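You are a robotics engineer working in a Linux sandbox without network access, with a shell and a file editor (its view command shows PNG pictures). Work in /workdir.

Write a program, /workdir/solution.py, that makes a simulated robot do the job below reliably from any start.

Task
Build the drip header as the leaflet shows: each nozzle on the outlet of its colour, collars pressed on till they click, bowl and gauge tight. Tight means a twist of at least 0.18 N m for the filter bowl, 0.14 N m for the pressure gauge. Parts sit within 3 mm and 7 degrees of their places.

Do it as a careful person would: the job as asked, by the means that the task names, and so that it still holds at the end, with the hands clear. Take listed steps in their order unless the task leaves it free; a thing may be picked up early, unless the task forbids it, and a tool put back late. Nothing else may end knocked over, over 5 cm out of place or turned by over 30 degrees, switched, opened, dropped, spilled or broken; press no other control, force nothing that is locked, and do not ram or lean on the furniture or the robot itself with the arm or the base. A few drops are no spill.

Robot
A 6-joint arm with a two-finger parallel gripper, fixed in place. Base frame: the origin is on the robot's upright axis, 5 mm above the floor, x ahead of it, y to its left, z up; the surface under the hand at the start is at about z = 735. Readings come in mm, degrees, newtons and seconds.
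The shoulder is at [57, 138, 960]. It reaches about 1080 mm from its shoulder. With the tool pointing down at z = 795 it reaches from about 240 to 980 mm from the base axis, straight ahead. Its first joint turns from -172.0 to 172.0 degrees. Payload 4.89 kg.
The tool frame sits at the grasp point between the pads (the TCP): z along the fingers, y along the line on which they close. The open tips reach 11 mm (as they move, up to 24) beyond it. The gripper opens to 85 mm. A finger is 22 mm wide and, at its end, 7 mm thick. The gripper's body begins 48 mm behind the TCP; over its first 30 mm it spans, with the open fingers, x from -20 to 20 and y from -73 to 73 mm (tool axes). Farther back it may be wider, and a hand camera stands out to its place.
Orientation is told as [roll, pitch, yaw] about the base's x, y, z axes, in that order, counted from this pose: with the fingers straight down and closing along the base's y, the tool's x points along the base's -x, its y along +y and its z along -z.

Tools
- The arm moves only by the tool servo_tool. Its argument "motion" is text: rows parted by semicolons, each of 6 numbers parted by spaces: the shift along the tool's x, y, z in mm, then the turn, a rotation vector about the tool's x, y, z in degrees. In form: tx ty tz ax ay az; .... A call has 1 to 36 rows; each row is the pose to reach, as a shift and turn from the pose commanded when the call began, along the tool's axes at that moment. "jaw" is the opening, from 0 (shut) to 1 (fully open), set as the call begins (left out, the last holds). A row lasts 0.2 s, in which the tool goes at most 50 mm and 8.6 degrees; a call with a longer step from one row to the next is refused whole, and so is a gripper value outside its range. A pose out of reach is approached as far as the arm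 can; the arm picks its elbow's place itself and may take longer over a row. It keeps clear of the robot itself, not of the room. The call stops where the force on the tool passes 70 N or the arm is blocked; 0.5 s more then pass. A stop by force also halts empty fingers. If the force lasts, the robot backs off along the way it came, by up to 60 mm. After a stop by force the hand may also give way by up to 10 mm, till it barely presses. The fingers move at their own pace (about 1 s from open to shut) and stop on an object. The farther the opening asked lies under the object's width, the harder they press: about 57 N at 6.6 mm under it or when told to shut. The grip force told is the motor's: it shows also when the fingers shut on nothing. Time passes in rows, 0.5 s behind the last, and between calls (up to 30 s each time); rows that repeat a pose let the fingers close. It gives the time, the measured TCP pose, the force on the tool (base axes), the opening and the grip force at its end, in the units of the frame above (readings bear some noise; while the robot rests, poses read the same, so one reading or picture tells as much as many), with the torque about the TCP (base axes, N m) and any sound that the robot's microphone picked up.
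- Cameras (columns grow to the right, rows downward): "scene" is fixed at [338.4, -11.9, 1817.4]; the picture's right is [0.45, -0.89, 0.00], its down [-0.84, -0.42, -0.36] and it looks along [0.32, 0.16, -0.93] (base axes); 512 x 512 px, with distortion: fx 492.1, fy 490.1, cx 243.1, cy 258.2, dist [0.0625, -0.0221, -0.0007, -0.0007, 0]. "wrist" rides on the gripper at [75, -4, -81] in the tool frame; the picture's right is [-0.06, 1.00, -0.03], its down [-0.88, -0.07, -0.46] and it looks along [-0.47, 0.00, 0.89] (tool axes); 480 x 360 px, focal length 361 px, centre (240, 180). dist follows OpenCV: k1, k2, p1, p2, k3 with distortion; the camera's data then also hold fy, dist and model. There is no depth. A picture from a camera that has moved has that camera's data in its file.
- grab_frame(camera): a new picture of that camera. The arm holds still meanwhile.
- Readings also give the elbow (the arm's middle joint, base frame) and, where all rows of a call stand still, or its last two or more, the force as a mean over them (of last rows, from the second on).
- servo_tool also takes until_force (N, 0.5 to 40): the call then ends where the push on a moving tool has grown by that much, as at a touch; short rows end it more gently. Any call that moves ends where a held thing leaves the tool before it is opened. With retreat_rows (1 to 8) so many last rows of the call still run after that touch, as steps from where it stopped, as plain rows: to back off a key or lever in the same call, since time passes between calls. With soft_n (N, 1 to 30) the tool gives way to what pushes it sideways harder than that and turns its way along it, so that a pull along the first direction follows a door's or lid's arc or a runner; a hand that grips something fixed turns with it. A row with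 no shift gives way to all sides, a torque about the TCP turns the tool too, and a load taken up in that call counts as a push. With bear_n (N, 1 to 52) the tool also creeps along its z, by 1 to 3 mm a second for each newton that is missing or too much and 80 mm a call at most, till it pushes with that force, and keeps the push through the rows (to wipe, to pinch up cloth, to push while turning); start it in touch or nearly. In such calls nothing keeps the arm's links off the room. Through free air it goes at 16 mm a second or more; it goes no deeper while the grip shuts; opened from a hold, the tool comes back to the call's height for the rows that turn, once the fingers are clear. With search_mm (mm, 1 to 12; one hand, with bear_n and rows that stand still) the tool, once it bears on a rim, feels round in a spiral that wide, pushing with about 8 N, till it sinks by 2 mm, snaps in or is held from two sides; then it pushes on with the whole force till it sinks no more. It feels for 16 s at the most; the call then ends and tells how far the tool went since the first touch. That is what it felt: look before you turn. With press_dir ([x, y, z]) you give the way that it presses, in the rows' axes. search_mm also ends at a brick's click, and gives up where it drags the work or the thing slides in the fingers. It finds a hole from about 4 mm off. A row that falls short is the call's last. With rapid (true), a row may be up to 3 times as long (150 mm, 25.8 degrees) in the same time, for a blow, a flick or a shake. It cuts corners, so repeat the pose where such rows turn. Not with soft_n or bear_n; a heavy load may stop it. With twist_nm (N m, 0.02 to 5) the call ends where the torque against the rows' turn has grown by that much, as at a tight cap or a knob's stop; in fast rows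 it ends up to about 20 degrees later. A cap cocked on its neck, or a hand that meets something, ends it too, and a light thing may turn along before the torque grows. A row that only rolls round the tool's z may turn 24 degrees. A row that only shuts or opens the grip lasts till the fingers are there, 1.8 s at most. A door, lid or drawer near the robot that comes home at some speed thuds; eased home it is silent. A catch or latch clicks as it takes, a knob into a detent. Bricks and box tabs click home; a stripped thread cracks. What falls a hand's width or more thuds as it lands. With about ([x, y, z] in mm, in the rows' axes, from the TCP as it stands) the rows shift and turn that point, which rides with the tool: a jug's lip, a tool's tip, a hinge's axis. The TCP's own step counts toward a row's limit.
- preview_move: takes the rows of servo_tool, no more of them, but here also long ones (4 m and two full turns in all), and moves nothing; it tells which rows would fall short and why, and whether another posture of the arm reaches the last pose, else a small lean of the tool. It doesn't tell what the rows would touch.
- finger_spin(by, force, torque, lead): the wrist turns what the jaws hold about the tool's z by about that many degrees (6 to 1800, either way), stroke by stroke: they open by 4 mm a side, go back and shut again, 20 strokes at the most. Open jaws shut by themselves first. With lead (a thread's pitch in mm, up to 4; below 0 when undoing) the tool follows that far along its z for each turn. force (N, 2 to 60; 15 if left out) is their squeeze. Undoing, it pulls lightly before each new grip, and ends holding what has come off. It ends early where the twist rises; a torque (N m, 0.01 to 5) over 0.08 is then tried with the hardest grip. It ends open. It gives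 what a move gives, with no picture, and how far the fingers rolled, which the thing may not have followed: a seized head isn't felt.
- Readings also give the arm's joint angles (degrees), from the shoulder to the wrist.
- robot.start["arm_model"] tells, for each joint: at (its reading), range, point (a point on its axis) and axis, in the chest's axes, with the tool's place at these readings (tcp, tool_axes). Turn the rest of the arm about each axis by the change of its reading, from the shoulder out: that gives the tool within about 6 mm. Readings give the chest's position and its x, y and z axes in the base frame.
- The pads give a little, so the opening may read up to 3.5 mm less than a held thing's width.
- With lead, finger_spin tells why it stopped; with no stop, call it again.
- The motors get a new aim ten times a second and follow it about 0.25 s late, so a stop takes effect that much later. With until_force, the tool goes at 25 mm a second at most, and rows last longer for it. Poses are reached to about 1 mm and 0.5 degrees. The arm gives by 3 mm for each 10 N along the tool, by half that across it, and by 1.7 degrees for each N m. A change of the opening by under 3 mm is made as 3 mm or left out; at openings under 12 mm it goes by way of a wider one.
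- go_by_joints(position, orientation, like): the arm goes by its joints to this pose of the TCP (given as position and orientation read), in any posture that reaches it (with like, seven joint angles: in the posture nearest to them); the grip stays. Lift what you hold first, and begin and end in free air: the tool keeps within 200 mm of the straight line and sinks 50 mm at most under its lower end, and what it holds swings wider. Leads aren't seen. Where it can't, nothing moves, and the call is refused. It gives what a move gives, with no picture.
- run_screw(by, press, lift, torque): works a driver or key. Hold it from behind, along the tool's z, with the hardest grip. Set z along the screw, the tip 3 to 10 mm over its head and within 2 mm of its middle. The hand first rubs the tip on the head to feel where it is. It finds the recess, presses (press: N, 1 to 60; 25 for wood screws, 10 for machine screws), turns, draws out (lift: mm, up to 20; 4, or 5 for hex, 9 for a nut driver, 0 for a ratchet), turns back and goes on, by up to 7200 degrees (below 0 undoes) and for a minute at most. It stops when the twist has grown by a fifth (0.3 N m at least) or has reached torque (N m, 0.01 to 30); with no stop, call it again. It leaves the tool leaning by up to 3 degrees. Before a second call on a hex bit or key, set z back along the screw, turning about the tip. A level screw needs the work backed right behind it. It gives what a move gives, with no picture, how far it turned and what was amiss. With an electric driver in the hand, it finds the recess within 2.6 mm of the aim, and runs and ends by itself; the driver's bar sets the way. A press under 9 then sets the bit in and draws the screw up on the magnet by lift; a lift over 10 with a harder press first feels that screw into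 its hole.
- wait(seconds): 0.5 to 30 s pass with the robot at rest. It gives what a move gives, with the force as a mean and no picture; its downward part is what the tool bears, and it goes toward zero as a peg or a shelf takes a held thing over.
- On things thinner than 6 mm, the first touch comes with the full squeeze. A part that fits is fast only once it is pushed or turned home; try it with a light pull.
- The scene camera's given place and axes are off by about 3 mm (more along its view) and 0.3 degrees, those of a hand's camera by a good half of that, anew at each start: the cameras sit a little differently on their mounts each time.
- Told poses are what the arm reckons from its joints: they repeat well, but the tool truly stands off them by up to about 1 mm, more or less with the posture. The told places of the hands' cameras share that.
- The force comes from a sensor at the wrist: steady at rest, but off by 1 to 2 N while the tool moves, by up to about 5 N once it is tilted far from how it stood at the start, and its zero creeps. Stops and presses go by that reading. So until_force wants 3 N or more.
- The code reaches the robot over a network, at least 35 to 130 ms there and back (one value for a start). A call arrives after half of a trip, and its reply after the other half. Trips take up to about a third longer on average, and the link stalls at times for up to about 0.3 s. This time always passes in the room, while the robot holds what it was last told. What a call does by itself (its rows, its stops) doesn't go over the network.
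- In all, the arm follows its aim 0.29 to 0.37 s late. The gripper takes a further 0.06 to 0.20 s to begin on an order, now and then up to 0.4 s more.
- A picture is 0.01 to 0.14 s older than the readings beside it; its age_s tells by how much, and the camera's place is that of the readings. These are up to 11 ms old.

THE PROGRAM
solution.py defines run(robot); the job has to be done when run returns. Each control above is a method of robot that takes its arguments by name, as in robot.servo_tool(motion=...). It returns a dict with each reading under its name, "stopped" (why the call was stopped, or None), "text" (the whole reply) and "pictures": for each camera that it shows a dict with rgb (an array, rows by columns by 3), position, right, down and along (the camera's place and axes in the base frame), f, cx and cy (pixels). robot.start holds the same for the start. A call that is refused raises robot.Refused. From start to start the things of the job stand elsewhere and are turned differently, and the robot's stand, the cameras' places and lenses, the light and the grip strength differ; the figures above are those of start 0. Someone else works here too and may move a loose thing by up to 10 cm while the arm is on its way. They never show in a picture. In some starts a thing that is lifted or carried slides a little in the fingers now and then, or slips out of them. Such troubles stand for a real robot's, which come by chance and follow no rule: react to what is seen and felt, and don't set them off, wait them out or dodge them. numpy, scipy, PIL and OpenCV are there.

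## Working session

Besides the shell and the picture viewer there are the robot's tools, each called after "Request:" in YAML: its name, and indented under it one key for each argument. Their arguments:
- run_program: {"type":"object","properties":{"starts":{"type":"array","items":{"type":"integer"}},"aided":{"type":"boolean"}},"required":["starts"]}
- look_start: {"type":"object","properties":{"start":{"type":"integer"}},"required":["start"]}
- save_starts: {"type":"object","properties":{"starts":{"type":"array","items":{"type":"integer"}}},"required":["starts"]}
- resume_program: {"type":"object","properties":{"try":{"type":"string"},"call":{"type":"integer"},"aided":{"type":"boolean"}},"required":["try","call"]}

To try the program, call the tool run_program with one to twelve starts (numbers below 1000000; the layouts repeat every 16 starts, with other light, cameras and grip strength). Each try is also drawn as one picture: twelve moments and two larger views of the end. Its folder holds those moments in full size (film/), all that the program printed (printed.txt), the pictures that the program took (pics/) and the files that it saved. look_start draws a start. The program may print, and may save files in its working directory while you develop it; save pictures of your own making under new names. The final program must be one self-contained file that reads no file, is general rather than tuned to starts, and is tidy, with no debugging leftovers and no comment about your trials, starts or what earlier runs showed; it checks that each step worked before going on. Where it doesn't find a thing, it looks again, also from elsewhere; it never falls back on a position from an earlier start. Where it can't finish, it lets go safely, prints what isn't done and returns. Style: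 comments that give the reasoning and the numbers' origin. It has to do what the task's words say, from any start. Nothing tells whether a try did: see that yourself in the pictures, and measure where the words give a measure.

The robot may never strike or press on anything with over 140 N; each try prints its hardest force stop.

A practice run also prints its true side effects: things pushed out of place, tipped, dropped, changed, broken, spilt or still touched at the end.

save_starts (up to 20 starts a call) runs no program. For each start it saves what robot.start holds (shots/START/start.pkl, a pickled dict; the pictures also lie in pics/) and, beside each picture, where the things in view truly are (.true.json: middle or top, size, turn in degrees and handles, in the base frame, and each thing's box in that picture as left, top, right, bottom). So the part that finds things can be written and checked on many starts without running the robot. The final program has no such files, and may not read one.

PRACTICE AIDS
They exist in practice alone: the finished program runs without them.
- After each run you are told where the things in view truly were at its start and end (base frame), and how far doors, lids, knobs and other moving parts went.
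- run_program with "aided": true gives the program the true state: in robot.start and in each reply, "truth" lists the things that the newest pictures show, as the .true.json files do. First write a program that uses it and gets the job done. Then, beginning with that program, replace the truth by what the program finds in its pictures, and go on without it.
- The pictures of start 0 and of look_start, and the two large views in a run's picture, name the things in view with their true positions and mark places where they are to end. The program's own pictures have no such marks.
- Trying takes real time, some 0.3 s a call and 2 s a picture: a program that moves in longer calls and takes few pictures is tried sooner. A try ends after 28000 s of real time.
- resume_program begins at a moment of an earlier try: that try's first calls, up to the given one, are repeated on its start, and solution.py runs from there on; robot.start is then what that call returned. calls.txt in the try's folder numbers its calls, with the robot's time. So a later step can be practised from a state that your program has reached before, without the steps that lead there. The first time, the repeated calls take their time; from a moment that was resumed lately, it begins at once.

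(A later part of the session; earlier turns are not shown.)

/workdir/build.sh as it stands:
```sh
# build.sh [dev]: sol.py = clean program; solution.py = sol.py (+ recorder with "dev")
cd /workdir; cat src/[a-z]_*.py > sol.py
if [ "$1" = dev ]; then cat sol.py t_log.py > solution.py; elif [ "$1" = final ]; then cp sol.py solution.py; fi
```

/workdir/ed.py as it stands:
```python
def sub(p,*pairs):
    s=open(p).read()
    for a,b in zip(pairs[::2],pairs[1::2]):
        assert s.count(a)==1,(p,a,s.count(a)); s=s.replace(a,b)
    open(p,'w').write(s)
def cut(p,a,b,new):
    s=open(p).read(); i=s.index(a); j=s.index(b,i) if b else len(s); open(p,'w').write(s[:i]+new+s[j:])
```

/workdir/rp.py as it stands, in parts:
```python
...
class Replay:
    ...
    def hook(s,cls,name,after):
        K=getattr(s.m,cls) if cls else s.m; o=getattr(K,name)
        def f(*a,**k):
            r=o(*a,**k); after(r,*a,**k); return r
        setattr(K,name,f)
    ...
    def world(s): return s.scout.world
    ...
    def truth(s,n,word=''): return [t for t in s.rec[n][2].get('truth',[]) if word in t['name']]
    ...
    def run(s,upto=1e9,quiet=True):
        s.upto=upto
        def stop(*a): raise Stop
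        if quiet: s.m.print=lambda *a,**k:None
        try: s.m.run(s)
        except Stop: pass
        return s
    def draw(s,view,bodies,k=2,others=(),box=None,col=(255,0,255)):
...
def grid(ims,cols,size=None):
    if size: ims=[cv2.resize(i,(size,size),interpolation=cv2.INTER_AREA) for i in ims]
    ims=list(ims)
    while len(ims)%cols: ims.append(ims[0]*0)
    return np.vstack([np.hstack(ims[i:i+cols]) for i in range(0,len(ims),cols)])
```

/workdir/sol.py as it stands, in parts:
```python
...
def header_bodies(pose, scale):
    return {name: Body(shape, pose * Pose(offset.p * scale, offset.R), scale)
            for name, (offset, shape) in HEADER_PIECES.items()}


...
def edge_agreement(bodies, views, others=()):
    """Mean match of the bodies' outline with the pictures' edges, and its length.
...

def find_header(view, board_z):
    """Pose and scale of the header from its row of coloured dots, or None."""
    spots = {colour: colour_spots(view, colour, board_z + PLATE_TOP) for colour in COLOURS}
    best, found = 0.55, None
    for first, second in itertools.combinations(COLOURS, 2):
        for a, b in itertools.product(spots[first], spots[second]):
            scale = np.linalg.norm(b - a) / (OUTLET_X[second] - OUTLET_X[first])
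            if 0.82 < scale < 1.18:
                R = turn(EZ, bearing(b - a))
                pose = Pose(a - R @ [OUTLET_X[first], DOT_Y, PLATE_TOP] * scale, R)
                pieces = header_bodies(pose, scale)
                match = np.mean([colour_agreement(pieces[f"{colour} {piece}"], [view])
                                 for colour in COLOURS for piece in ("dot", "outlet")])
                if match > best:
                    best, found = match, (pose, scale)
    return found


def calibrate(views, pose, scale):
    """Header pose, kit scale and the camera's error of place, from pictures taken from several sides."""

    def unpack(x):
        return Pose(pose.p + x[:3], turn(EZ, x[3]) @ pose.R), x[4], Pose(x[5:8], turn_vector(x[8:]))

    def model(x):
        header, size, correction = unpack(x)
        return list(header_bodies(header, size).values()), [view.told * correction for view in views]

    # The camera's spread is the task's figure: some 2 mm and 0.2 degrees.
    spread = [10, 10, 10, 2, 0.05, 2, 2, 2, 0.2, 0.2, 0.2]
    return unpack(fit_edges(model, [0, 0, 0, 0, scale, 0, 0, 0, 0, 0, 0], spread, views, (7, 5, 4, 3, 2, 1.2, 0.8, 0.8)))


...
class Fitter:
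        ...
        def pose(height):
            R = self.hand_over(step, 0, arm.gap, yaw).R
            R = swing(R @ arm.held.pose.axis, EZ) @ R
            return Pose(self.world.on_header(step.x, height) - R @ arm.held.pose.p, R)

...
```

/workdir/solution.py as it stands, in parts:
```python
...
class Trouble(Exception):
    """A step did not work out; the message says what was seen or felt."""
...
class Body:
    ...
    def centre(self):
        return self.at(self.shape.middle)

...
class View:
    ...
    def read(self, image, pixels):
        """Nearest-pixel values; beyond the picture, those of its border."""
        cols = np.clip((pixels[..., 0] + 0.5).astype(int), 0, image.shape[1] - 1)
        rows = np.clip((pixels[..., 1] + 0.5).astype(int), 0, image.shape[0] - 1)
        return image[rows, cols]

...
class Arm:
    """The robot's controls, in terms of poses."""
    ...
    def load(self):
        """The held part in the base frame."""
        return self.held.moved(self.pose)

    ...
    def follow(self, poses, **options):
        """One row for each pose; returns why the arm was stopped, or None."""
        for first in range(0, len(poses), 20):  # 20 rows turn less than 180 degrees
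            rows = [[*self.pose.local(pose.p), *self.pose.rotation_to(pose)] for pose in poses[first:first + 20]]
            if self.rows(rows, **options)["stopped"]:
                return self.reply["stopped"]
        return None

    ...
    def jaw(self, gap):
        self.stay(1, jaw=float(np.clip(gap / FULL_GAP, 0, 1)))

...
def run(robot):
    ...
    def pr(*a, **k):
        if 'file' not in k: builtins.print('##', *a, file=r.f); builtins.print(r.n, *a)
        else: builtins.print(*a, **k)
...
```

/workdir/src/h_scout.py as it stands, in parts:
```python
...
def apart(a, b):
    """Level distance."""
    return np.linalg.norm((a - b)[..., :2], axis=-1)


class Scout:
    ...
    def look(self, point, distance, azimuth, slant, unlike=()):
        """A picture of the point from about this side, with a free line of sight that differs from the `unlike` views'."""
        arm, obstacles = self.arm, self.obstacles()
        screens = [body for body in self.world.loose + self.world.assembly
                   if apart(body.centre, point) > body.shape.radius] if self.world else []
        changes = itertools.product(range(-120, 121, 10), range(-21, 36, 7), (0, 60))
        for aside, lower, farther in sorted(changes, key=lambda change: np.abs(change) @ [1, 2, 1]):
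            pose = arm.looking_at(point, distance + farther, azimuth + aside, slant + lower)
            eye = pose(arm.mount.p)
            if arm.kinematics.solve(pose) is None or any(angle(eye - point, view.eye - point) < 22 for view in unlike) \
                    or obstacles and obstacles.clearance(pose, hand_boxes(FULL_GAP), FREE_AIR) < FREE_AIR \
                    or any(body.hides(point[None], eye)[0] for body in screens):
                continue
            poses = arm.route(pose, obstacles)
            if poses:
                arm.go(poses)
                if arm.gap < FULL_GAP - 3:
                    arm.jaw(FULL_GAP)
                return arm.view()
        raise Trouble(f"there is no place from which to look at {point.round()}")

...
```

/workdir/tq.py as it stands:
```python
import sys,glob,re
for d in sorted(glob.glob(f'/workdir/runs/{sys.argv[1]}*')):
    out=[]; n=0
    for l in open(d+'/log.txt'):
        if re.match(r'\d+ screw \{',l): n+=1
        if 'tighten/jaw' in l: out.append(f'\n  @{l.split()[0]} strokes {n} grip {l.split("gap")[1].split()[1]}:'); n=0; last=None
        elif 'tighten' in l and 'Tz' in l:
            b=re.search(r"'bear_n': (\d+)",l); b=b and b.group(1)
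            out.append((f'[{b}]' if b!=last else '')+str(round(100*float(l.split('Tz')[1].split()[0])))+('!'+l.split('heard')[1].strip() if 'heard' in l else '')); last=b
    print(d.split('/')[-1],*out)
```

View /workdir/runs/017_start2/film.png

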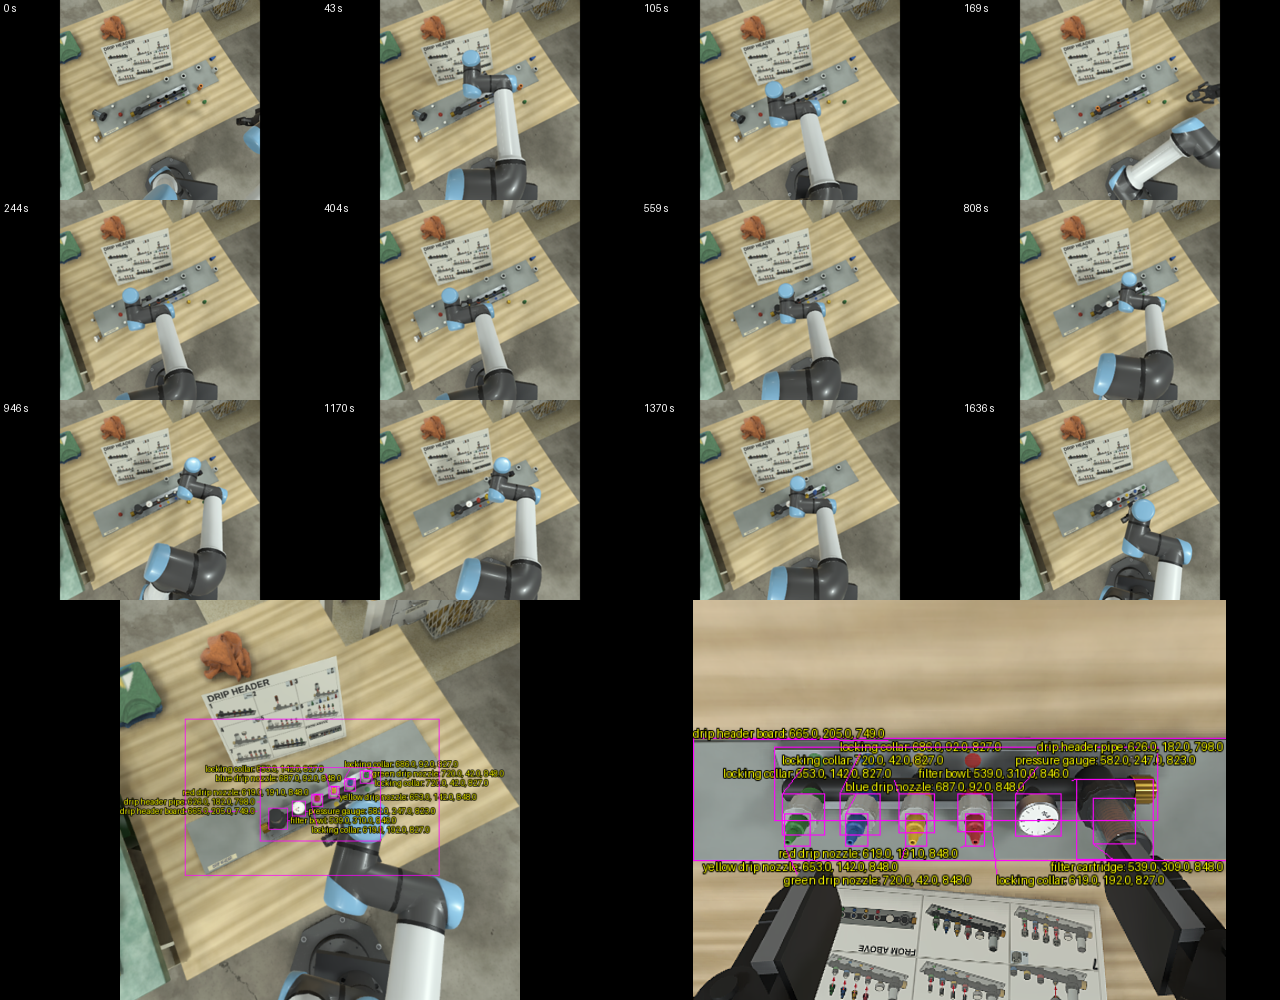

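```bash
cd /workdir; cp sol.py data/sol_017.py; awk '$1>=680 && $1<=725 || /##/' runs/017_start2/log.txt | cut -c1-190; python tq.py 017 | sed 's/\[None\].*\(\( [0-9-]*\)\{5\}\) *$/ ..\1/'; grep -c snap runs/017*/log.txt; grep -h snap runs/017*/log.txt | awk '{print $2,$4}' | sort | uniq -c
```

```text
680 put_on/fetch/pick/travel  t 1296.7 [422.1, 478.2, 827.1] F [-0.9, 0.0, -1.6] Tz 0.01 gap 48.0 0.0 
681 PIC put_on/fetch/pick/view
682 put_on/fetch/pick/feel {'until_force': 6.0} t 1300.7 [422.3, 478.1, 782.7] F [-0.3, -0.1, -0.8] Tz -0.01 gap 48.0 0.1 
683 put_on/fetch/pick/shut_on/jaw/stay {'jaw': 0.37} t 1302.8 [422.3, 478.1, 782.8] F [-0.3, -0.1, -0.9] Tz -0.01 gap 35.2 31.6 
684 PIC put_on/fetch/pick/view
685 put_on/fetch/pick/lift/withdraw {'until_force': 6} t 1306.3 [422.0, 477.9, 828.2] F [-0.5, -0.3, -1.7] Tz -0.03 gap 35.2 31.5 
686 put_on/line_up/travel  t 1309.1 [521.9, 333.3, 941.5] F [-0.7, 0.0, -1.1] Tz -0.01 gap 31.7 0.1 stopped in row 10: the held thing left the tool; the commanded pose is heard: thud
## collar on the red outlet: the arm was stopped on its way: stopped in row 10: the held thing left the tool; the commanded pose is now the measured one
687 free_hand/stay  t 1311.7 [521.8, 333.2, 941.4] F [-0.8, 0.2, -1.2] Tz -0.02 gap 31.7 0.0 
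## collar on the red outlet: there is no place from which to look at [522. 333. 777.]
688 free_hand/let_go/jaw/stay {'jaw': 0.37} t 1312.9 [521.8, 333.2, 941.4] F [-0.7, -0.1, -1.1] Tz -0.02 gap 31.7 0.0 
689 find_on_header/view_header/two_looks/look  t 1316.2 [565.7, 198.8, 951.6] F [-0.8, 0.3, -2.0] Tz -0.03 gap 31.7 0.0 
690 find_on_header/view_header/two_looks/look/jaw/stay {'jaw': 1.0} t 1317.9 [565.7, 198.9, 951.6] F [-0.8, 0.8, -2.2] Tz -0.03 gap 85.1 0.2 
691 PIC find_on_header/view_header/two_looks/look/view
692 find_on_header/view_header/two_looks/look  t 1321.1 [601.8, 139.6, 950.8] F [-0.8, -0.3, -1.5] Tz 0.0 gap 85.1 0.1 
693 PIC find_on_header/view_header/two_looks/look/view
694 put_on/fetch/locate/confirm/inspect/two_looks/look  t 1325.6 [808.4, 60.8, 879.3] F [-0.9, 0.0, -1.4] Tz -0.03 gap 85.1 0.0 
695 PIC put_on/fetch/locate/confirm/inspect/two_looks/look/view
696 put_on/fetch/locate/confirm/inspect/two_looks/look  t 1328.8 [808.7, 22.9, 878.8] F [-0.5, -0.4, -1.7] Tz -0.03 gap 85.1 0.1 
697 PIC put_on/fetch/locate/confirm/inspect/two_looks/look/view
698 put_on/fetch/pick/jaw/stay {'jaw': 0.56} t 1330.6 [808.7, 22.8, 878.9] F [-0.9, -0.1, -1.6] Tz -0.02 gap 47.3 0.1 
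699 put_on/fetch/pick/travel  t 1333.3 [829.8, 42.1, 827.4] F [-1.1, -0.5, -1.2] Tz -0.02 gap 47.3 0.1 
700 PIC put_on/fetch/pick/view
701 put_on/fetch/pick/feel {'until_force': 6.0} t 1337.3 [830.0, 42.3, 782.9] F [-0.8, -0.4, -1.3] Tz -0.01 gap 47.3 0.0 
702 put_on/fetch/pick/shut_on/jaw/stay {'jaw': 0.37} t 1338.8 [829.9, 42.3, 783.0] F [-0.9, -0.3, -1.1] Tz -0.01 gap 34.8 28.5 
703 PIC put_on/fetch/pick/view
704 put_on/fetch/pick/lift/withdraw {'until_force': 6} t 1342.3 [829.8, 42.2, 828.3] F [-0.9, -0.5, -1.8] Tz -0.03 gap 34.8 29.0 
705 put_on/line_up/travel  t 1347.1 [652.8, 167.2, 942.7] F [-0.8, -0.4, -1.7] Tz -0.01 gap 34.8 29.1 
706 put_on/line_up/travel  t 1349.3 [618.6, 190.9, 917.2] F [-0.5, -0.2, -1.5] Tz -0.01 gap 34.8 29.3 
707 PIC put_on/line_up/view
708 put_on/lower/sink/feel {'until_force': 5.0} t 1354.2 [618.9, 191.2, 878.7] F [-0.8, -0.2, -1.3] Tz -0.02 gap 34.8 28.8 
709 put_on/lower/sink/feel {'until_force': 5.0} t 1358.1 [618.6, 190.3, 848.4] F [0.3, -0.1, -2.2] Tz -0.02 gap 34.8 28.7 
710 fasten/let_go/jaw/stay {'jaw': 0.51} t 1359.8 [618.6, 190.3, 848.4] F [-0.6, -0.4, -1.6] Tz -0.03 gap 43.1 0.1 
711 fasten/press/reach/feel {'until_force': 6.0} t 1362.3 [618.6, 190.9, 877.4] F [-0.6, -0.6, -1.8] Tz -0.03 gap 43.1 0.1 
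712 fasten/press/jaw/stay {'jaw': 0.28} t 1363.6 [618.6, 191.0, 877.4] F [-0.4, -0.4, -1.9] Tz -0.01 gap 24.0 0.0 
713 fasten/press/sink/feel {'until_force': 5.0} t 1365.8 [618.5, 191.3, 866.0] F [-0.6, -0.1, -0.3] Tz 0.01 gap 24.0 0.1 stopped in row 8: the force on the tool changed by as much as was ask
714 fasten/press/stay {'bear_n': 20} t 1367.7 [618.6, 191.4, 864.9] F [-5.0, 0.0, 19.4] Tz -0.02 gap 24.4 2.3  heard: snap
715 fasten/press/let_go/ease_off  t 1368.7 [618.4, 191.3, 865.0] F [0.4, 0.2, 5.4] Tz -0.01 gap 24.0 0.2 
716 fasten/press/let_go/ease_off  t 1369.8 [618.5, 191.3, 865.0] F [-1.1, 0.0, 1.3] Tz -0.01 gap 24.0 0.5 
717 fasten/press/let_go/ease_off  t 1370.9 [618.5, 191.4, 865.1] F [-0.6, 0.4, -0.8] Tz -0.01 gap 24.0 0.5 
718 fasten/press/let_go/jaw/stay {'jaw': 0.37} t 1372.2 [618.5, 191.4, 865.1] F [-0.4, 0.0, -1.4] Tz -0.01 gap 31.9 0.0 
719 fasten/free_hand/let_go/jaw/stay {'jaw': 0.38} t 1373.1 [618.5, 191.4, 865.1] F [-0.4, 0.2, -1.2] Tz 0.0 gap 31.9 0.1 
720 fasten/free_hand/withdraw {'until_force': 6} t 1376.6 [618.1, 191.5, 909.4] F [-0.6, 0.1, -2.2] Tz -0.03 gap 31.9 0.1 
721 check/find_on_header/view_header/two_looks/look  t 1380.9 [565.5, 197.9, 951.4] F [0.0, -0.1, -1.8] Tz -0.02 gap 31.9 0.1 
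722 check/find_on_header/view_header/two_looks/look/jaw/stay {'jaw': 1.0} t 1382.6 [565.5, 197.9, 951.4] F [0.0, 0.4, -1.5] Tz -0.04 gap 85.1 0.1 
723 PIC check/find_on_header/view_header/two_looks/look/view
724 check/find_on_header/view_header/two_looks/look  t 1385.7 [602.3, 140.2, 951.6] F [-0.5, -0.2, -2.0] Tz 0.0 gap 85.1 0.0 
725 PIC check/find_on_header/view_header/two_looks/look/view
## The header is built.
## real 1940 cpu 73
017_start1 
  @140 strokes 0 grip 90.8: [16]3  .. 21 22 31 30 
  @276 strokes 0 grip 91.5: [16]5  .. 22 22 28 51 53
017_start11 
  @159 strokes 0 grip 37.2: [16]-1  .. 25 25 37 37 
  @333 strokes 0 grip 37.0: [16]-1  .. 14 13 15 45 30
017_start12 
  @162 strokes 0 grip 49.2: [16]2  .. 18 18 46 43 
  @306 strokes 0 grip 49.6: [16]0  .. 18 19 19 52 59
017_start14 
  @162 strokes 0 grip 87.4: [16]1  .. 19 22 56 51 
  @329 strokes 0 grip 90.6: [16]-2  .. 12 13 17 44 41
017_start15 
  @154 strokes 0 grip 66.5: [16]-4  .. 31 33 48 46 
  @311 strokes 0 grip 67.5: [16]-3  .. 18 19 19 29 35
017_start2 
  @161 strokes 0 grip 79.7: [16]-1  .. 26 26 55 56 
  @316 strokes 0 grip 80.0: [16]-1  .. 18 18 18 45 45
017_start6 
  @158 strokes 0 grip 35.3: [16]3  .. 29 30 54 51 
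  @300 strokes 0 grip 35.4: [16]-1  .. 18 19 18 29 27
017_start9 
  @158 strokes 0 grip 56.8: [16]4  .. 20 20 33 30 
  @271 strokes 0 grip 57.9: [16]-1  .. 17 20 18 35 33
runs/017_start1/log.txt:4
runs/017_start11/log.txt:4
runs/017_start12/log.txt:4
runs/017_start14/log.txt:4
runs/017_start15/log.txt:4
runs/017_start2/log.txt:4
runs/017_start6/log.txt:4
runs/017_start9/log.txt:4
     21 fasten/press/stay 20}
     11 fasten/press/stay 35}
```

```bash
cd /workdir && python - <<'EOF'
from ed import *
S='src/h_scout.py'
sub(S,'''"""A picture of the point from about this side, with a free line of sight that differs from the `unlike` views'."""''',
'''"""A picture of the point from about this side, unlike some earlier views; if possible, with nothing in the way."""''')
sub(S,'''        screens = [body for body in self.world.loose + self.world.assembly
                   if apart(body.centre, point) > body.shape.radius] if self.world else []
        changes = itertools.product(range(-120, 121, 10), range(-21, 36, 7), (0, 60))
        for aside, lower, farther in sorted(changes, key=lambda change: np.abs(change) @ [1, 2, 1]):
''','''        around = [body for body in self.world.loose + self.world.assembly
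                  if apart(body.centre, point) > body.shape.radius] if self.world else []
        changes = sorted(itertools.product(range(-120, 121, 10), range(-21, 36, 7), (0, 60)),
                         key=lambda change: np.abs(change) @ [1, 2, 1])
        for screens, (aside, lower, farther) in itertools.product((around, []), changes):
''')
EOF
cat > t_drop.py <<'EOF'

# ---------------- development only: injected drops ----------------
import random as _rnd
_go = Arm.go
def _go_drop(self, poses):
    if self.held is None or not poses or len(poses) < 6 or _rnd.random() > 0.3:
        return _go(self, poses)
    k = _rnd.randrange(2, len(poses) - 2); gap = self.gap
    self.follow(poses[:k])
    self.follow(poses[k:k + 2], jaw=min(1, (gap + 22) / 85))
    self.jaw(gap - 3.5)
    print('DROP', self.held.kind, self.load.centre.round())
    raise Trouble("x")
Arm.go = _go_drop
EOF
sh build.sh dev; cat t_drop.py >> solution.py; python - <<'EOF'
s=open('/workdir/solution.py').read()
s=s.replace("builtins.print(r.n, *a)","(str(a[0]).endswith(': x') or a[0]=='DROP') or builtins.print(r.n, *a)")
open('/workdir/solution.py','w').write(s)
EOF
python -c "import solution"
```

```text
(no output)
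```

Request:
run_program:
  starts: [19,20,21,23,24,26,29,31]
  aided: true

```text
start 19: the program ran to its end; ended at 2391 s after 1429 calls; force stops 0; side effects: none; picture: runs/018_start19/film.png
truly, at the start (base frame, mm): filter cartridge middle [252.0, 550.0, 787.0], turned -12.0 degrees; mesh strainer middle [137.0, 640.0, 773.0], turned -57.0 degrees; red drip nozzle middle [592.0, 232.0, 773.0], turned 120.0 degrees; mesh strainer middle [166.0, 666.0, 773.0], turned -1.0 degrees; yellow drip nozzle middle [765.0, 222.0, 782.0], turned 60.0 degrees; mesh strainer middle [333.0, 706.0, 773.0], turned -90.0 degrees; blue drip nozzle middle [969.0, 371.0, 759.0], turned 134.0 degrees; mesh strainer middle [334.0, 583.0, 773.0], turned 38.0 degrees; green drip nozzle middle [672.0, 211.0, 759.0], turned -34.0 degrees; filter bowl middle [255.0, 632.0, 782.0], turned 135.0 degrees; pressure gauge middle [363.0, 679.0, 772.0], turned -101.0 degrees; locking collar middle [691.0, 429.0, 771.0], turned 41.0 degrees; locking collar middle [909.0, 219.0, 766.0], turned -10.0 degrees; locking collar middle [800.0, 400.0, 771.0], turned 131.0 degrees; locking collar middle [876.0, 364.0, 771.0], turned -73.0 degrees; drip header pipe middle [499.0, 431.0, 799.0], turned -32.0 degrees
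truly, at the end (base frame, mm): filter cartridge middle [380.0, 506.0, 845.0], turned -33.0 degrees; red drip nozzle middle [490.0, 438.0, 845.0], turned -111.0 degrees; yellow drip nozzle middle [538.0, 408.0, 845.0], turned -172.0 degrees; mesh strainer middle [631.0, 350.0, 815.0], turned 142.0 degrees; blue drip nozzle middle [439.0, 527.0, 768.0], turned 108.0 degrees; mesh strainer middle [584.0, 379.0, 815.0], turned 116.0 degrees; green drip nozzle middle [672.0, 211.0, 759.0], turned -34.0 degrees; filter bowl middle [381.0, 506.0, 843.0], turned 2.0 degrees; pressure gauge middle [439.0, 469.0, 823.0], turned -177.0 degrees; locking collar middle [691.0, 429.0, 771.0], turned 41.0 degrees; locking collar middle [909.0, 218.0, 766.0], turned -11.0 degrees; locking collar middle [800.0, 401.0, 771.0], turned 131.0 degrees; locking collar middle [876.0, 364.0, 771.0], turned -73.0 degrees; drip header pipe middle [500.0, 432.0, 799.0], turned -32.0 degrees; drip header board middle [529.0, 471.0, 754.0], turned -32.0 degrees
588 strainer in the blue outlet: the fingers closed to 12.0 mm, not on a part 15.8 mm wide
847 blue nozzle: the fingers can't get at the blue nozzle
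957 blue nozzle: no loose blue nozzle is to be seen
1047 blue nozzle: no loose blue nozzle is to be seen
1137 blue nozzle: no loose blue nozzle is to be seen
1227 blue nozzle: no loose blue nozzle is to be seen
1336 blue nozzle: no loose blue nozzle is to be seen
1426 blue nozzle: no loose blue nozzle is to be seen
1429 Stopped: gave up after 8 attempts
1429 Not done: blue nozzle, green nozzle, collar on the red outlet, collar on the yellow outlet, collar on the blue outlet, collar on the green outlet
1429 real 2354 cpu 243

start 20: the program ran to its end; ended at 1602 s after 874 calls; force stops 0; side effects: pb collar3 is still touched; pb gauge was dropped, not set down; pb bowl was dropped, not set down; picture: runs/018_start20/film.png
truly, at the start (base frame, mm): filter cartridge middle [320.0, 364.0, 745.0], turned -42.0 degrees; mesh strainer middle [357.0, 600.0, 756.0], turned -68.0 degrees; red drip nozzle middle [716.0, 60.0, 756.0], turned 123.0 degrees; mesh strainer middle [290.0, 531.0, 756.0], turned -7.0 degrees; yellow drip nozzle middle [682.0, 20.0, 756.0], turned 47.0 degrees; mesh strainer middle [422.0, 419.0, 756.0], turned 149.0 degrees; blue drip nozzle middle [896.0, 81.0, 765.0], turned -158.0 degrees; mesh strainer middle [617.0, 344.0, 756.0], turned -4.0 degrees; green drip nozzle middle [1004.0, 142.0, 765.0], turned 11.0 degrees; filter bowl middle [316.0, 482.0, 766.0], turned 131.0 degrees; pressure gauge middle [483.0, 546.0, 749.0], turned 149.0 degrees; locking collar middle [810.0, 288.0, 753.0], turned 174.0 degrees; locking collar middle [947.0, 113.0, 753.0], turned 10.0 degrees; locking collar middle [918.0, 251.0, 748.0], turned -68.0 degrees; locking collar middle [992.0, 25.0, 748.0], turned -144.0 degrees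; jar sealer head middle [-114.0, 601.0, 1004.0], slid to 0.2 (shut 0.0, open 33.0)
truly, at the end (base frame, mm): filter cartridge middle [485.0, 358.0, 834.0], turned 4.0 degrees; red drip nozzle middle [601.0, 278.0, 834.0], turned -104.0 degrees; yellow drip nozzle middle [651.0, 245.0, 834.0], turned -168.0 degrees; blue drip nozzle middle [699.0, 211.0, 834.0], turned -23.0 degrees; green drip nozzle middle [749.0, 177.0, 834.0], turned -127.0 degrees; filter bowl middle [485.0, 358.0, 832.0], turned 174.0 degrees; pressure gauge middle [547.0, 315.0, 809.0], turned -160.0 degrees; locking collar middle [810.0, 288.0, 753.0], turned 174.0 degrees; locking collar middle [601.0, 278.0, 813.0], turned 134.0 degrees; locking collar middle [919.0, 252.0, 748.0], turned -68.0 degrees; locking collar middle [992.0, 25.0, 793.0], turned -144.0 degrees
truly, parts that move: jar sealer head slides from 0 (shut) to 33 (open) mm: 0.2 at the start, 0.2 to 0.2 on the way, 0.2 at the end
874 collar on the yellow outlet: there is no free spot for the collar
874 collar on the yellow outlet: there is no free spot for the collar
874 collar on the yellow outlet: there is no free spot for the collar
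874 collar on the yellow outlet: there is no free spot for the collar
874 collar on the yellow outlet: there is no free spot for the collar
874 collar on the yellow outlet: there is no free spot for the collar
874 collar on the yellow outlet: there is no free spot for the collar
874 collar on the yellow outlet: there is no free spot for the collar
874 Stopped: there is no free spot for the collar
874 Not done: collar on the yellow outlet, collar on the blue outlet, collar on the green outlet
874 real 1721 cpu 128

start 21: the program ran to its end; ended at 1935 s after 987 calls; force stops 0; side effects: none; picture: runs/018_start21/film.png
truly, at the start (base frame, mm): filter cartridge middle [329.0, 466.0, 774.0], turned 119.0 degrees; mesh strainer middle [292.0, 559.0, 759.0], turned 24.0 degrees; red drip nozzle middle [603.0, 51.0, 759.0], turned 128.0 degrees; mesh strainer middle [248.0, 563.0, 750.0], turned 109.0 degrees; yellow drip nozzle middle [644.0, 82.0, 759.0], turned -59.0 degrees; mesh strainer middle [417.0, 651.0, 750.0], turned -135.0 degrees; blue drip nozzle middle [817.0, 87.0, 768.0], turned -59.0 degrees; mesh strainer middle [366.0, 400.0, 750.0], turned 138.0 degrees; green drip nozzle middle [860.0, -47.0, 768.0], turned 119.0 degrees; filter bowl middle [459.0, 616.0, 765.0], turned 54.0 degrees; pressure gauge middle [504.0, 483.0, 758.0], turned 111.0 degrees; locking collar middle [792.0, 207.0, 756.0], turned 163.0 degrees; locking collar middle [980.0, 71.0, 756.0], turned 166.0 degrees; locking collar middle [905.0, 142.0, 756.0], turned -11.0 degrees; locking collar middle [917.0, 12.0, 756.0], turned 134.0 degrees; drip header pipe middle [590.0, 273.0, 788.0], turned -43.0 degrees
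truly, at the end (base frame, mm): filter cartridge middle [479.0, 378.0, 837.0], turned -164.0 degrees; mesh strainer middle [292.0, 559.0, 759.0], turned 24.0 degrees; red drip nozzle middle [603.0, 51.0, 759.0], turned 128.0 degrees; mesh strainer middle [248.0, 563.0, 750.0], turned 109.0 degrees; yellow drip nozzle middle [644.0, 82.0, 759.0], turned -59.0 degrees; mesh strainer middle [417.0, 651.0, 750.0], turned -135.0 degrees; blue drip nozzle middle [817.0, 87.0, 768.0], turned -59.0 degrees; mesh strainer middle [366.0, 400.0, 750.0], turned 138.0 degrees; green drip nozzle middle [860.0, -47.0, 768.0], turned 119.0 degrees; filter bowl middle [686.0, -64.0, 776.0], turned 180.0 degrees; pressure gauge middle [504.0, 483.0, 758.0], turned 111.0 degrees; locking collar middle [792.0, 207.0, 756.0], turned 163.0 degrees; locking collar middle [980.0, 71.0, 756.0], turned 166.0 degrees; locking collar middle [905.0, 142.0, 756.0], turned -11.0 degrees; locking collar middle [917.0, 12.0, 756.0], turned 134.0 degrees; drip header pipe middle [590.0, 273.0, 788.0], turned -43.0 degrees
209 filter bowl: no loose bowl is to be seen
310 filter bowl: no loose bowl is to be seen
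411 filter bowl: no loose bowl is to be seen
512 filter bowl: no loose bowl is to be seen
681 filter bowl: no loose bowl is to be seen
782 filter bowl: no loose bowl is to be seen
883 filter bowl: no loose bowl is to be seen
984 filter bowl: no loose bowl is to be seen
987 Stopped: gave up after 8 attempts
987 Not done: filter bowl, pressure gauge, strainer in the red outlet, strainer in the yellow outlet, strainer in the blue outlet, strainer in the green outlet, red nozzle, yellow nozzle, blue nozzle, green nozzle, collar on the red outlet, collar on the yellow outlet, collar on the blue outlet, collar on the green outlet
987 real 1683 cpu 407

start 23: the program ran to its end; ended at 1396 s after 753 calls; force stops 0; side effects: none; picture: runs/018_start23/film.png
truly, at the start (base frame, mm): filter cartridge middle [287.0, 341.0, 744.0], turned -47.0 degrees; mesh strainer middle [371.0, 602.0, 746.0], turned -175.0 degrees; red drip nozzle middle [583.0, 47.0, 755.0], turned 72.0 degrees; mesh strainer middle [449.0, 478.0, 755.0], turned 12.0 degrees; yellow drip nozzle middle [699.0, -77.0, 755.0], turned -132.0 degrees; mesh strainer middle [370.0, 406.0, 755.0], turned 116.0 degrees; blue drip nozzle middle [762.0, 97.0, 763.0], turned -61.0 degrees; mesh strainer middle [461.0, 405.0, 755.0], turned 109.0 degrees; green drip nozzle middle [911.0, 23.0, 763.0], turned -136.0 degrees; filter bowl middle [403.0, 536.0, 764.0], turned -51.0 degrees; pressure gauge middle [399.0, 434.0, 754.0], turned 46.0 degrees; locking collar middle [697.0, 264.0, 753.0], turned -91.0 degrees; locking collar middle [850.0, 61.0, 753.0], turned 8.0 degrees; locking collar middle [957.0, 74.0, 749.0], turned 9.0 degrees; locking collar middle [855.0, 145.0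, 753.0], turned -8.0 degrees; drip header leaflet middle [735.0, 484.0, 865.0], turned -45.0 degrees
truly, at the end (base frame, mm): filter cartridge middle [439.0, 334.0, 824.0], turned 22.0 degrees; mesh strainer middle [608.0, 312.0, 749.0], turned -43.0 degrees; red drip nozzle middle [583.0, 47.0, 755.0], turned 72.0 degrees; mesh strainer middle [532.0, 250.0, 796.0], turned 104.0 degrees; yellow drip nozzle middle [699.0, -77.0, 755.0], turned -132.0 degrees; mesh strainer middle [570.0, 215.0, 796.0], turned -177.0 degrees; blue drip nozzle middle [763.0, 97.0, 763.0], turned -61.0 degrees; green drip nozzle middle [911.0, 23.0, 763.0], turned -136.0 degrees; filter bowl middle [439.0, 334.0, 822.0], turned 39.0 degrees; pressure gauge middle [488.0, 289.0, 803.0], turned 36.0 degrees; locking collar middle [698.0, 264.0, 753.0], turned -91.0 degrees; locking collar middle [850.0, 61.0, 753.0], turned 8.0 degrees; locking collar middle [958.0, 75.0, 749.0], turned 10.0 degrees; locking collar middle [856.0, 145.0, 753.0], turned -8.0 degrees; drip header pipe middle [539.0, 243.0, 780.0], turned -42.0 degrees; drip header board middle [573.0, 277.0, 737.0], turned -42.0 degrees
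629 strainer in the blue outlet: the strainer stopped 25 mm short of its place
753 Stopped: gave up after 8 attempts
753 Not done: strainer in the blue outlet, strainer in the green outlet, red nozzle, yellow nozzle, blue nozzle, green nozzle, collar on the red outlet, collar on the yellow outlet, collar on the blue outlet, collar on the green outlet
753 real 1679 cpu 174

start 24: the program ran to its end; ended at 2047 s after 1321 calls; force stops 0; side effects: pb strainer2 on the floor; picture: runs/018_start24/film.png
truly, at the start (base frame, mm): filter cartridge middle [655.0, 165.0, 782.0], turned 78.0 degrees; mesh strainer middle [362.0, 645.0, 767.0], turned -89.0 degrees; red drip nozzle middle [572.0, 147.0, 776.0], turned 33.0 degrees; mesh strainer middle [352.0, 723.0, 752.0], turned 133.0 degrees; yellow drip nozzle middle [438.0, 479.0, 776.0], turned -55.0 degrees; mesh strainer middle [236.0, 494.0, 752.0], turned 136.0 degrees; blue drip nozzle middle [896.0, 89.0, 754.0], turned 47.0 degrees; mesh strainer middle [165.0, 659.0, 767.0], turned -167.0 degrees; green drip nozzle middle [690.0, 105.0, 776.0], turned 148.0 degrees; filter bowl middle [273.0, 611.0, 777.0], turned -135.0 degrees; pressure gauge middle [366.0, 579.0, 767.0], turned -11.0 degrees; locking collar middle [646.0, 340.0, 765.0], turned -77.0 degrees; locking collar middle [773.0, 138.0, 765.0], turned -128.0 degrees; locking collar middle [775.0, 35.0, 761.0], turned -112.0 degrees; locking collar middle [711.0, 302.0, 761.0], turned 118.0 degrees; drip header pipe middle [443.0, 363.0, 794.0], turned -48.0 degrees
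truly, at the end (base frame, mm): filter cartridge middle [349.0, 470.0, 841.0], turned -170.0 degrees; mesh strainer middle [437.0, 371.0, 810.0], turned -16.0 degrees; red drip nozzle middle [573.0, 147.0, 776.0], turned 33.0 degrees; mesh strainer middle [511.0, 288.0, 810.0], turned -17.0 degrees; yellow drip nozzle middle [438.0, 479.0, 776.0], turned -55.0 degrees; blue drip nozzle middle [896.0, 89.0, 754.0], turned 47.0 degrees; mesh strainer middle [474.0, 329.0, 810.0], turned 104.0 degrees; green drip nozzle middle [690.0, 105.0, 776.0], turned 148.0 degrees; filter bowl middle [349.0, 470.0, 839.0], turned -72.0 degrees; pressure gauge middle [396.0, 417.0, 818.0], turned -82.0 degrees; locking collar middle [647.0, 340.0, 765.0], turned -78.0 degrees; locking collar middle [773.0, 138.0, 765.0], turned -128.0 degrees; locking collar middle [776.0, 34.0, 761.0], turned -112.0 degrees; locking collar middle [712.0, 303.0, 761.0], turned 118.0 degrees; drip header pipe middle [444.0, 363.0, 794.0], turned -48.0 degrees; drip header board middle [483.0, 393.0, 748.0], turned -48.0 degrees
truly, parts that move: jar sealer head slides from 0 (shut) to 34 (open) mm: 0.2 at the start, 0.2 to 0.2 on the way, 0.2 at the end; jar sealer pump slides from 0 (shut) to 38 (open) mm: -0 at the start, -0 to -0 on the way, -0 at the end
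373 strainer in the yellow outlet: the arm was stopped on its way: stopped in row 10: the held thing left the tool; the commanded pose is now the measured one
496 strainer in the blue outlet: the arm was stopped on its way: stopped in row 18: the held thing left the tool; the commanded pose is now the measured one
648 strainer in the green outlet: no loose strainer is to be seen
738 strainer in the green outlet: no loose strainer is to be seen
836 strainer in the green outlet: no loose strainer is to be seen
934 strainer in the green outlet: no loose strainer is to be seen
1032 strainer in the green outlet: no loose strainer is to be seen
1122 strainer in the green outlet: no loose strainer is to be seen
1220 strainer in the green outlet: no loose strainer is to be seen
1318 strainer in the green outlet: no loose strainer is to be seen
1321 Stopped: gave up after 8 attempts
1321 Not done: strainer in the green outlet, red nozzle, yellow nozzle, blue nozzle, green nozzle, collar on the red outlet, collar on the yellow outlet, collar on the blue outlet, collar on the green outlet
1321 real 2215 cpu 309

start 26: the program ran to its end; ended at 1133 s after 599 calls; force stops 0; side effects: none; picture: runs/018_start26/film.png
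truly, at the start (base frame, mm): filter cartridge middle [835.0, -4.0, 776.0], turned -62.0 degrees; mesh strainer middle [495.0, 412.0, 761.0], turned 123.0 degrees; red drip nozzle middle [470.0, 335.0, 770.0], turned -92.0 degrees; mesh strainer middle [435.0, 382.0, 761.0], turned 44.0 degrees; yellow drip nozzle middle [692.0, -188.0, 761.0], turned 147.0 degrees; mesh strainer middle [585.0, 451.0, 746.0], turned -47.0 degrees; blue drip nozzle middle [898.0, -77.0, 770.0], turned 13.0 degrees; mesh strainer middle [501.0, 508.0, 761.0], turned 169.0 degrees; green drip nozzle middle [831.0, -152.0, 770.0], turned 145.0 degrees; filter bowl middle [483.0, 459.0, 785.0], turned 66.0 degrees; pressure gauge middle [317.0, 440.0, 752.0], turned -161.0 degrees; locking collar middle [714.0, 180.0, 759.0], turned 154.0 degrees; locking collar middle [949.0, -220.0, 750.0], turned 120.0 degrees; locking collar middle [928.0, -1.0, 759.0], turned -171.0 degrees; locking collar middle [1002.0, -38.0, 755.0], turned 93.0 degrees; drip header pipe middle [647.0, 127.0, 788.0], turned -49.0 degrees
truly, at the end (base frame, mm): filter cartridge middle [558.0, 233.0, 834.0], turned 69.0 degrees; mesh strainer middle [642.0, 135.0, 804.0], turned -142.0 degrees; red drip nozzle middle [471.0, 335.0, 770.0], turned -92.0 degrees; mesh strainer middle [678.0, 94.0, 804.0], turned 120.0 degrees; yellow drip nozzle middle [692.0, -188.0, 761.0], turned 147.0 degrees; mesh strainer middle [384.0, 464.0, 746.0], turned -51.0 degrees; blue drip nozzle middle [898.0, -77.0, 770.0], turned 13.0 degrees; mesh strainer middle [713.0, 51.0, 804.0], turned -38.0 degrees; green drip nozzle middle [831.0, -152.0, 770.0], turned 145.0 degrees; filter bowl middle [558.0, 233.0, 832.0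], turned -37.0 degrees; pressure gauge middle [603.0, 181.0, 811.0], turned -166.0 degrees; locking collar middle [714.0, 180.0, 759.0], turned 154.0 degrees; locking collar middle [949.0, -220.0, 750.0], turned 120.0 degrees; locking collar middle [928.0, -1.0, 759.0], turned -171.0 degrees; locking collar middle [1003.0, -38.0, 755.0], turned 93.0 degrees; drip header pipe middle [649.0, 127.0, 788.0], turned -49.0 degrees
527 strainer in the green outlet: the fingers can't get at the strainer
537 strainer in the green outlet: the fingers can't get at the strainer
555 strainer in the green outlet: the fingers can't get at the strainer
565 strainer in the green outlet: the fingers can't get at the strainer
575 strainer in the green outlet: the fingers can't get at the strainer
585 strainer in the green outlet: the fingers can't get at the strainer
595 strainer in the green outlet: the fingers can't get at the strainer
599 Stopped: gave up after 8 attempts
599 Not done: strainer in the green outlet, red nozzle, yellow nozzle, blue nozzle, green nozzle, collar on the red outlet, collar on the yellow outlet, collar on the blue outlet, collar on the green outlet
599 real 1377 cpu 116

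start 29: the program ran to its end; ended at 1124 s after 724 calls; force stops 0; side effects: none; picture: runs/018_start29/film.png
truly, at the start (base frame, mm): filter cartridge middle [422.0, 690.0, 775.0], turned -72.0 degrees; mesh strainer middle [366.0, 553.0, 761.0], turned -13.0 degrees; red drip nozzle middle [841.0, 215.0, 769.0], turned -77.0 degrees; mesh strainer middle [248.0, 614.0, 761.0], turned -119.0 degrees; yellow drip nozzle middle [800.0, 216.0, 769.0], turned 34.0 degrees; mesh strainer middle [481.0, 645.0, 761.0], turned 75.0 degrees; blue drip nozzle middle [976.0, 335.0, 747.0], turned -38.0 degrees; mesh strainer middle [363.0, 503.0, 761.0], turned -8.0 degrees; green drip nozzle middle [758.0, 179.0, 769.0], turned 45.0 degrees; filter bowl middle [325.0, 679.0, 770.0], turned 171.0 degrees; pressure gauge middle [288.0, 608.0, 760.0], turned 94.0 degrees; locking collar middle [675.0, 433.0, 758.0], turned -146.0 degrees; locking collar middle [856.0, 82.0, 755.0], turned -155.0 degrees; locking collar middle [998.0, 219.0, 758.0], turned 19.0 degrees; locking collar middle [925.0, 99.0, 758.0], turned 175.0 degrees; drip header pipe middle [594.0, 374.0, 788.0], turned -39.0 degrees
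truly, at the end (base frame, mm): filter cartridge middle [483.0, 465.0, 834.0], turned 7.0 degrees; mesh strainer middle [366.0, 553.0, 761.0], turned -13.0 degrees; red drip nozzle middle [841.0, 215.0, 769.0], turned -77.0 degrees; mesh strainer middle [248.0, 614.0, 761.0], turned -119.0 degrees; yellow drip nozzle middle [800.0, 216.0, 769.0], turned 34.0 degrees; mesh strainer middle [481.0, 645.0, 761.0], turned 75.0 degrees; blue drip nozzle middle [976.0, 335.0, 747.0], turned -38.0 degrees; mesh strainer middle [363.0, 503.0, 761.0], turned -8.0 degrees; green drip nozzle middle [758.0, 179.0, 769.0], turned 45.0 degrees; filter bowl middle [216.0, 887.0, 751.0], turned -28.0 degrees; pressure gauge middle [288.0, 608.0, 760.0], turned 94.0 degrees; locking collar middle [675.0, 433.0, 758.0], turned -146.0 degrees; locking collar middle [856.0, 82.0, 755.0], turned -155.0 degrees; locking collar middle [998.0, 219.0, 758.0], turned 19.0 degrees; locking collar middle [925.0, 99.0, 758.0], turned 175.0 degrees; drip header pipe middle [594.0, 374.0, 788.0], turned -39.0 degrees
187 filter bowl: no loose bowl is to be seen
276 filter bowl: no loose bowl is to be seen
365 filter bowl: no loose bowl is to be seen
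454 filter bowl: no loose bowl is to be seen
543 filter bowl: no loose bowl is to be seen
632 filter bowl: no loose bowl is to be seen
721 filter bowl: no loose bowl is to be seen
724 Stopped: gave up after 8 attempts
724 Not done: filter bowl, pressure gauge, strainer in the red outlet, strainer in the yellow outlet, strainer in the blue outlet, strainer in the green outlet, red nozzle, yellow nozzle, blue nozzle, green nozzle, collar on the red outlet, collar on the yellow outlet, collar on the blue outlet, collar on the green outlet
724 real 1140 cpu 351

start 31: the program ran to its end; ended at 59 s after 40 calls; force stops 0; side effects: none; picture: runs/018_start31/film.png
truly, at the start (base frame, mm): filter cartridge middle [603.0, 537.0, 790.0], turned 90.0 degrees; mesh strainer middle [651.0, 442.0, 774.0], turned 22.0 degrees; red drip nozzle middle [776.0, -61.0, 784.0], turned -22.0 degrees; mesh strainer middle [587.0, 621.0, 765.0], turned 121.0 degrees; yellow drip nozzle middle [724.0, -185.0, 775.0], turned -149.0 degrees; mesh strainer middle [637.0, 494.0, 774.0], turned -154.0 degrees; blue drip nozzle middle [839.0, -274.0, 760.0], turned -148.0 degrees; mesh strainer middle [441.0, 453.0, 765.0], turned -44.0 degrees; green drip nozzle middle [698.0, -71.0, 775.0], turned 20.0 degrees; filter bowl middle [506.0, 382.0, 779.0], turned -163.0 degrees; pressure gauge middle [523.0, 565.0, 774.0], turned 18.0 degrees; locking collar middle [795.0, 201.0, 772.0], turned 180.0 degrees; locking collar middle [860.0, -173.0, 772.0], turned -150.0 degrees; locking collar middle [1031.0, -160.0, 763.0], turned -95.0 degrees; locking collar middle [928.0, -7.0, 772.0], turned 150.0 degrees
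truly, at the end (base frame, mm): filter cartridge middle [603.0, 537.0, 790.0], turned 90.0 degrees; mesh strainer middle [651.0, 442.0, 774.0], turned 22.0 degrees; red drip nozzle middle [776.0, -61.0, 784.0], turned -22.0 degrees; mesh strainer middle [587.0, 621.0, 765.0], turned 121.0 degrees; yellow drip nozzle middle [724.0, -185.0, 775.0], turned -149.0 degrees; mesh strainer middle [637.0, 494.0, 774.0], turned -154.0 degrees; blue drip nozzle middle [839.0, -274.0, 760.0], turned -148.0 degrees; mesh strainer middle [441.0, 453.0, 765.0], turned -44.0 degrees; green drip nozzle middle [698.0, -71.0, 775.0], turned 20.0 degrees; filter bowl middle [506.0, 382.0, 779.0], turned -163.0 degrees; pressure gauge middle [523.0, 565.0, 774.0], turned 18.0 degrees; locking collar middle [795.0, 201.0, 772.0], turned 180.0 degrees; locking collar middle [860.0, -173.0, 772.0], turned -150.0 degrees; locking collar middle [1031.0, -160.0, 763.0], turned -95.0 degrees; locking collar middle [928.0, -7.0, 772.0], turned 150.0 degrees
40 Stopped: the header was not found
40 Not done: filter cartridge, filter bowl, pressure gauge, strainer in the red outlet, strainer in the yellow outlet, strainer in the blue outlet, strainer in the green outlet, red nozzle, yellow nozzle, blue nozzle, green nozzle, collar on the red outlet, collar on the yellow outlet, collar on the blue outlet, collar on the green outlet
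40 real 45 cpu 2
```

```bash
cd /workdir
cat > x6.py <<'EOF'
from rp import *
R=Replay('018_start31'); m=R.m; ims=[]
def cal(r,views,pose,scale):
    b=list(m.header_bodies(r[0],r[1]).values())
    print(R.n,pose.p,round(scale,3),'->',r[0].p,round(r[1],3),r[2].p,[round(m.edge_agreement(b,[v])[0],2) for v in views],R.truth(R.n,'pipe'))
    if not ims: ims.extend(R.draw(v,b,k=1) for v in views)
R.hook(None,'calibrate',cal)
R.hook(None,'find_header',lambda r,*a:print(R.n,'spot',r and (r[0].p,r[1])))
R.run(); cv2.imwrite('v/a.png',grid(ims,3))
EOF
python x6.py
```

```text
2 spot (array([687.29, 169.6 , 744.15]), np.float64(1.0833844627881761))
16 [687.29 169.6  744.15] 1.083 -> [681.55 169.13 758.13] 1.05 [-0.03 -0.65  1.68] [0.79, 0.25, 0.16, 0.72, 0.67, 0.35, 0.39] [{'name': 'drip header pipe', 'centre': [678.0, 170.0, 803.0], 'size': [429.0, 84.0, 89.0], 'yaw': -59.0, 'tilt': 0, 'foot_top_z': [758.0, 848.0]}]
18 spot None
20 spot (array([686.  , 174.26, 744.14]), np.float64(1.084503552665825))
34 [686.   174.26 744.14] 1.085 -> [681.54 169.28 755.94] 1.048 [ 0.24 -1.73  3.52] [0.79, 0.19, 0.17, 0.73, 0.28, 0.32, 0.37] [{'name': 'drip header pipe', 'centre': [678.0, 170.0, 803.0], 'size': [429.0, 84.0, 89.0], 'yaw': -59.0, 'tilt': 0, 'foot_top_z': [758.0, 848.0]}]
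36 spot None
38 spot None
40 spot None
```

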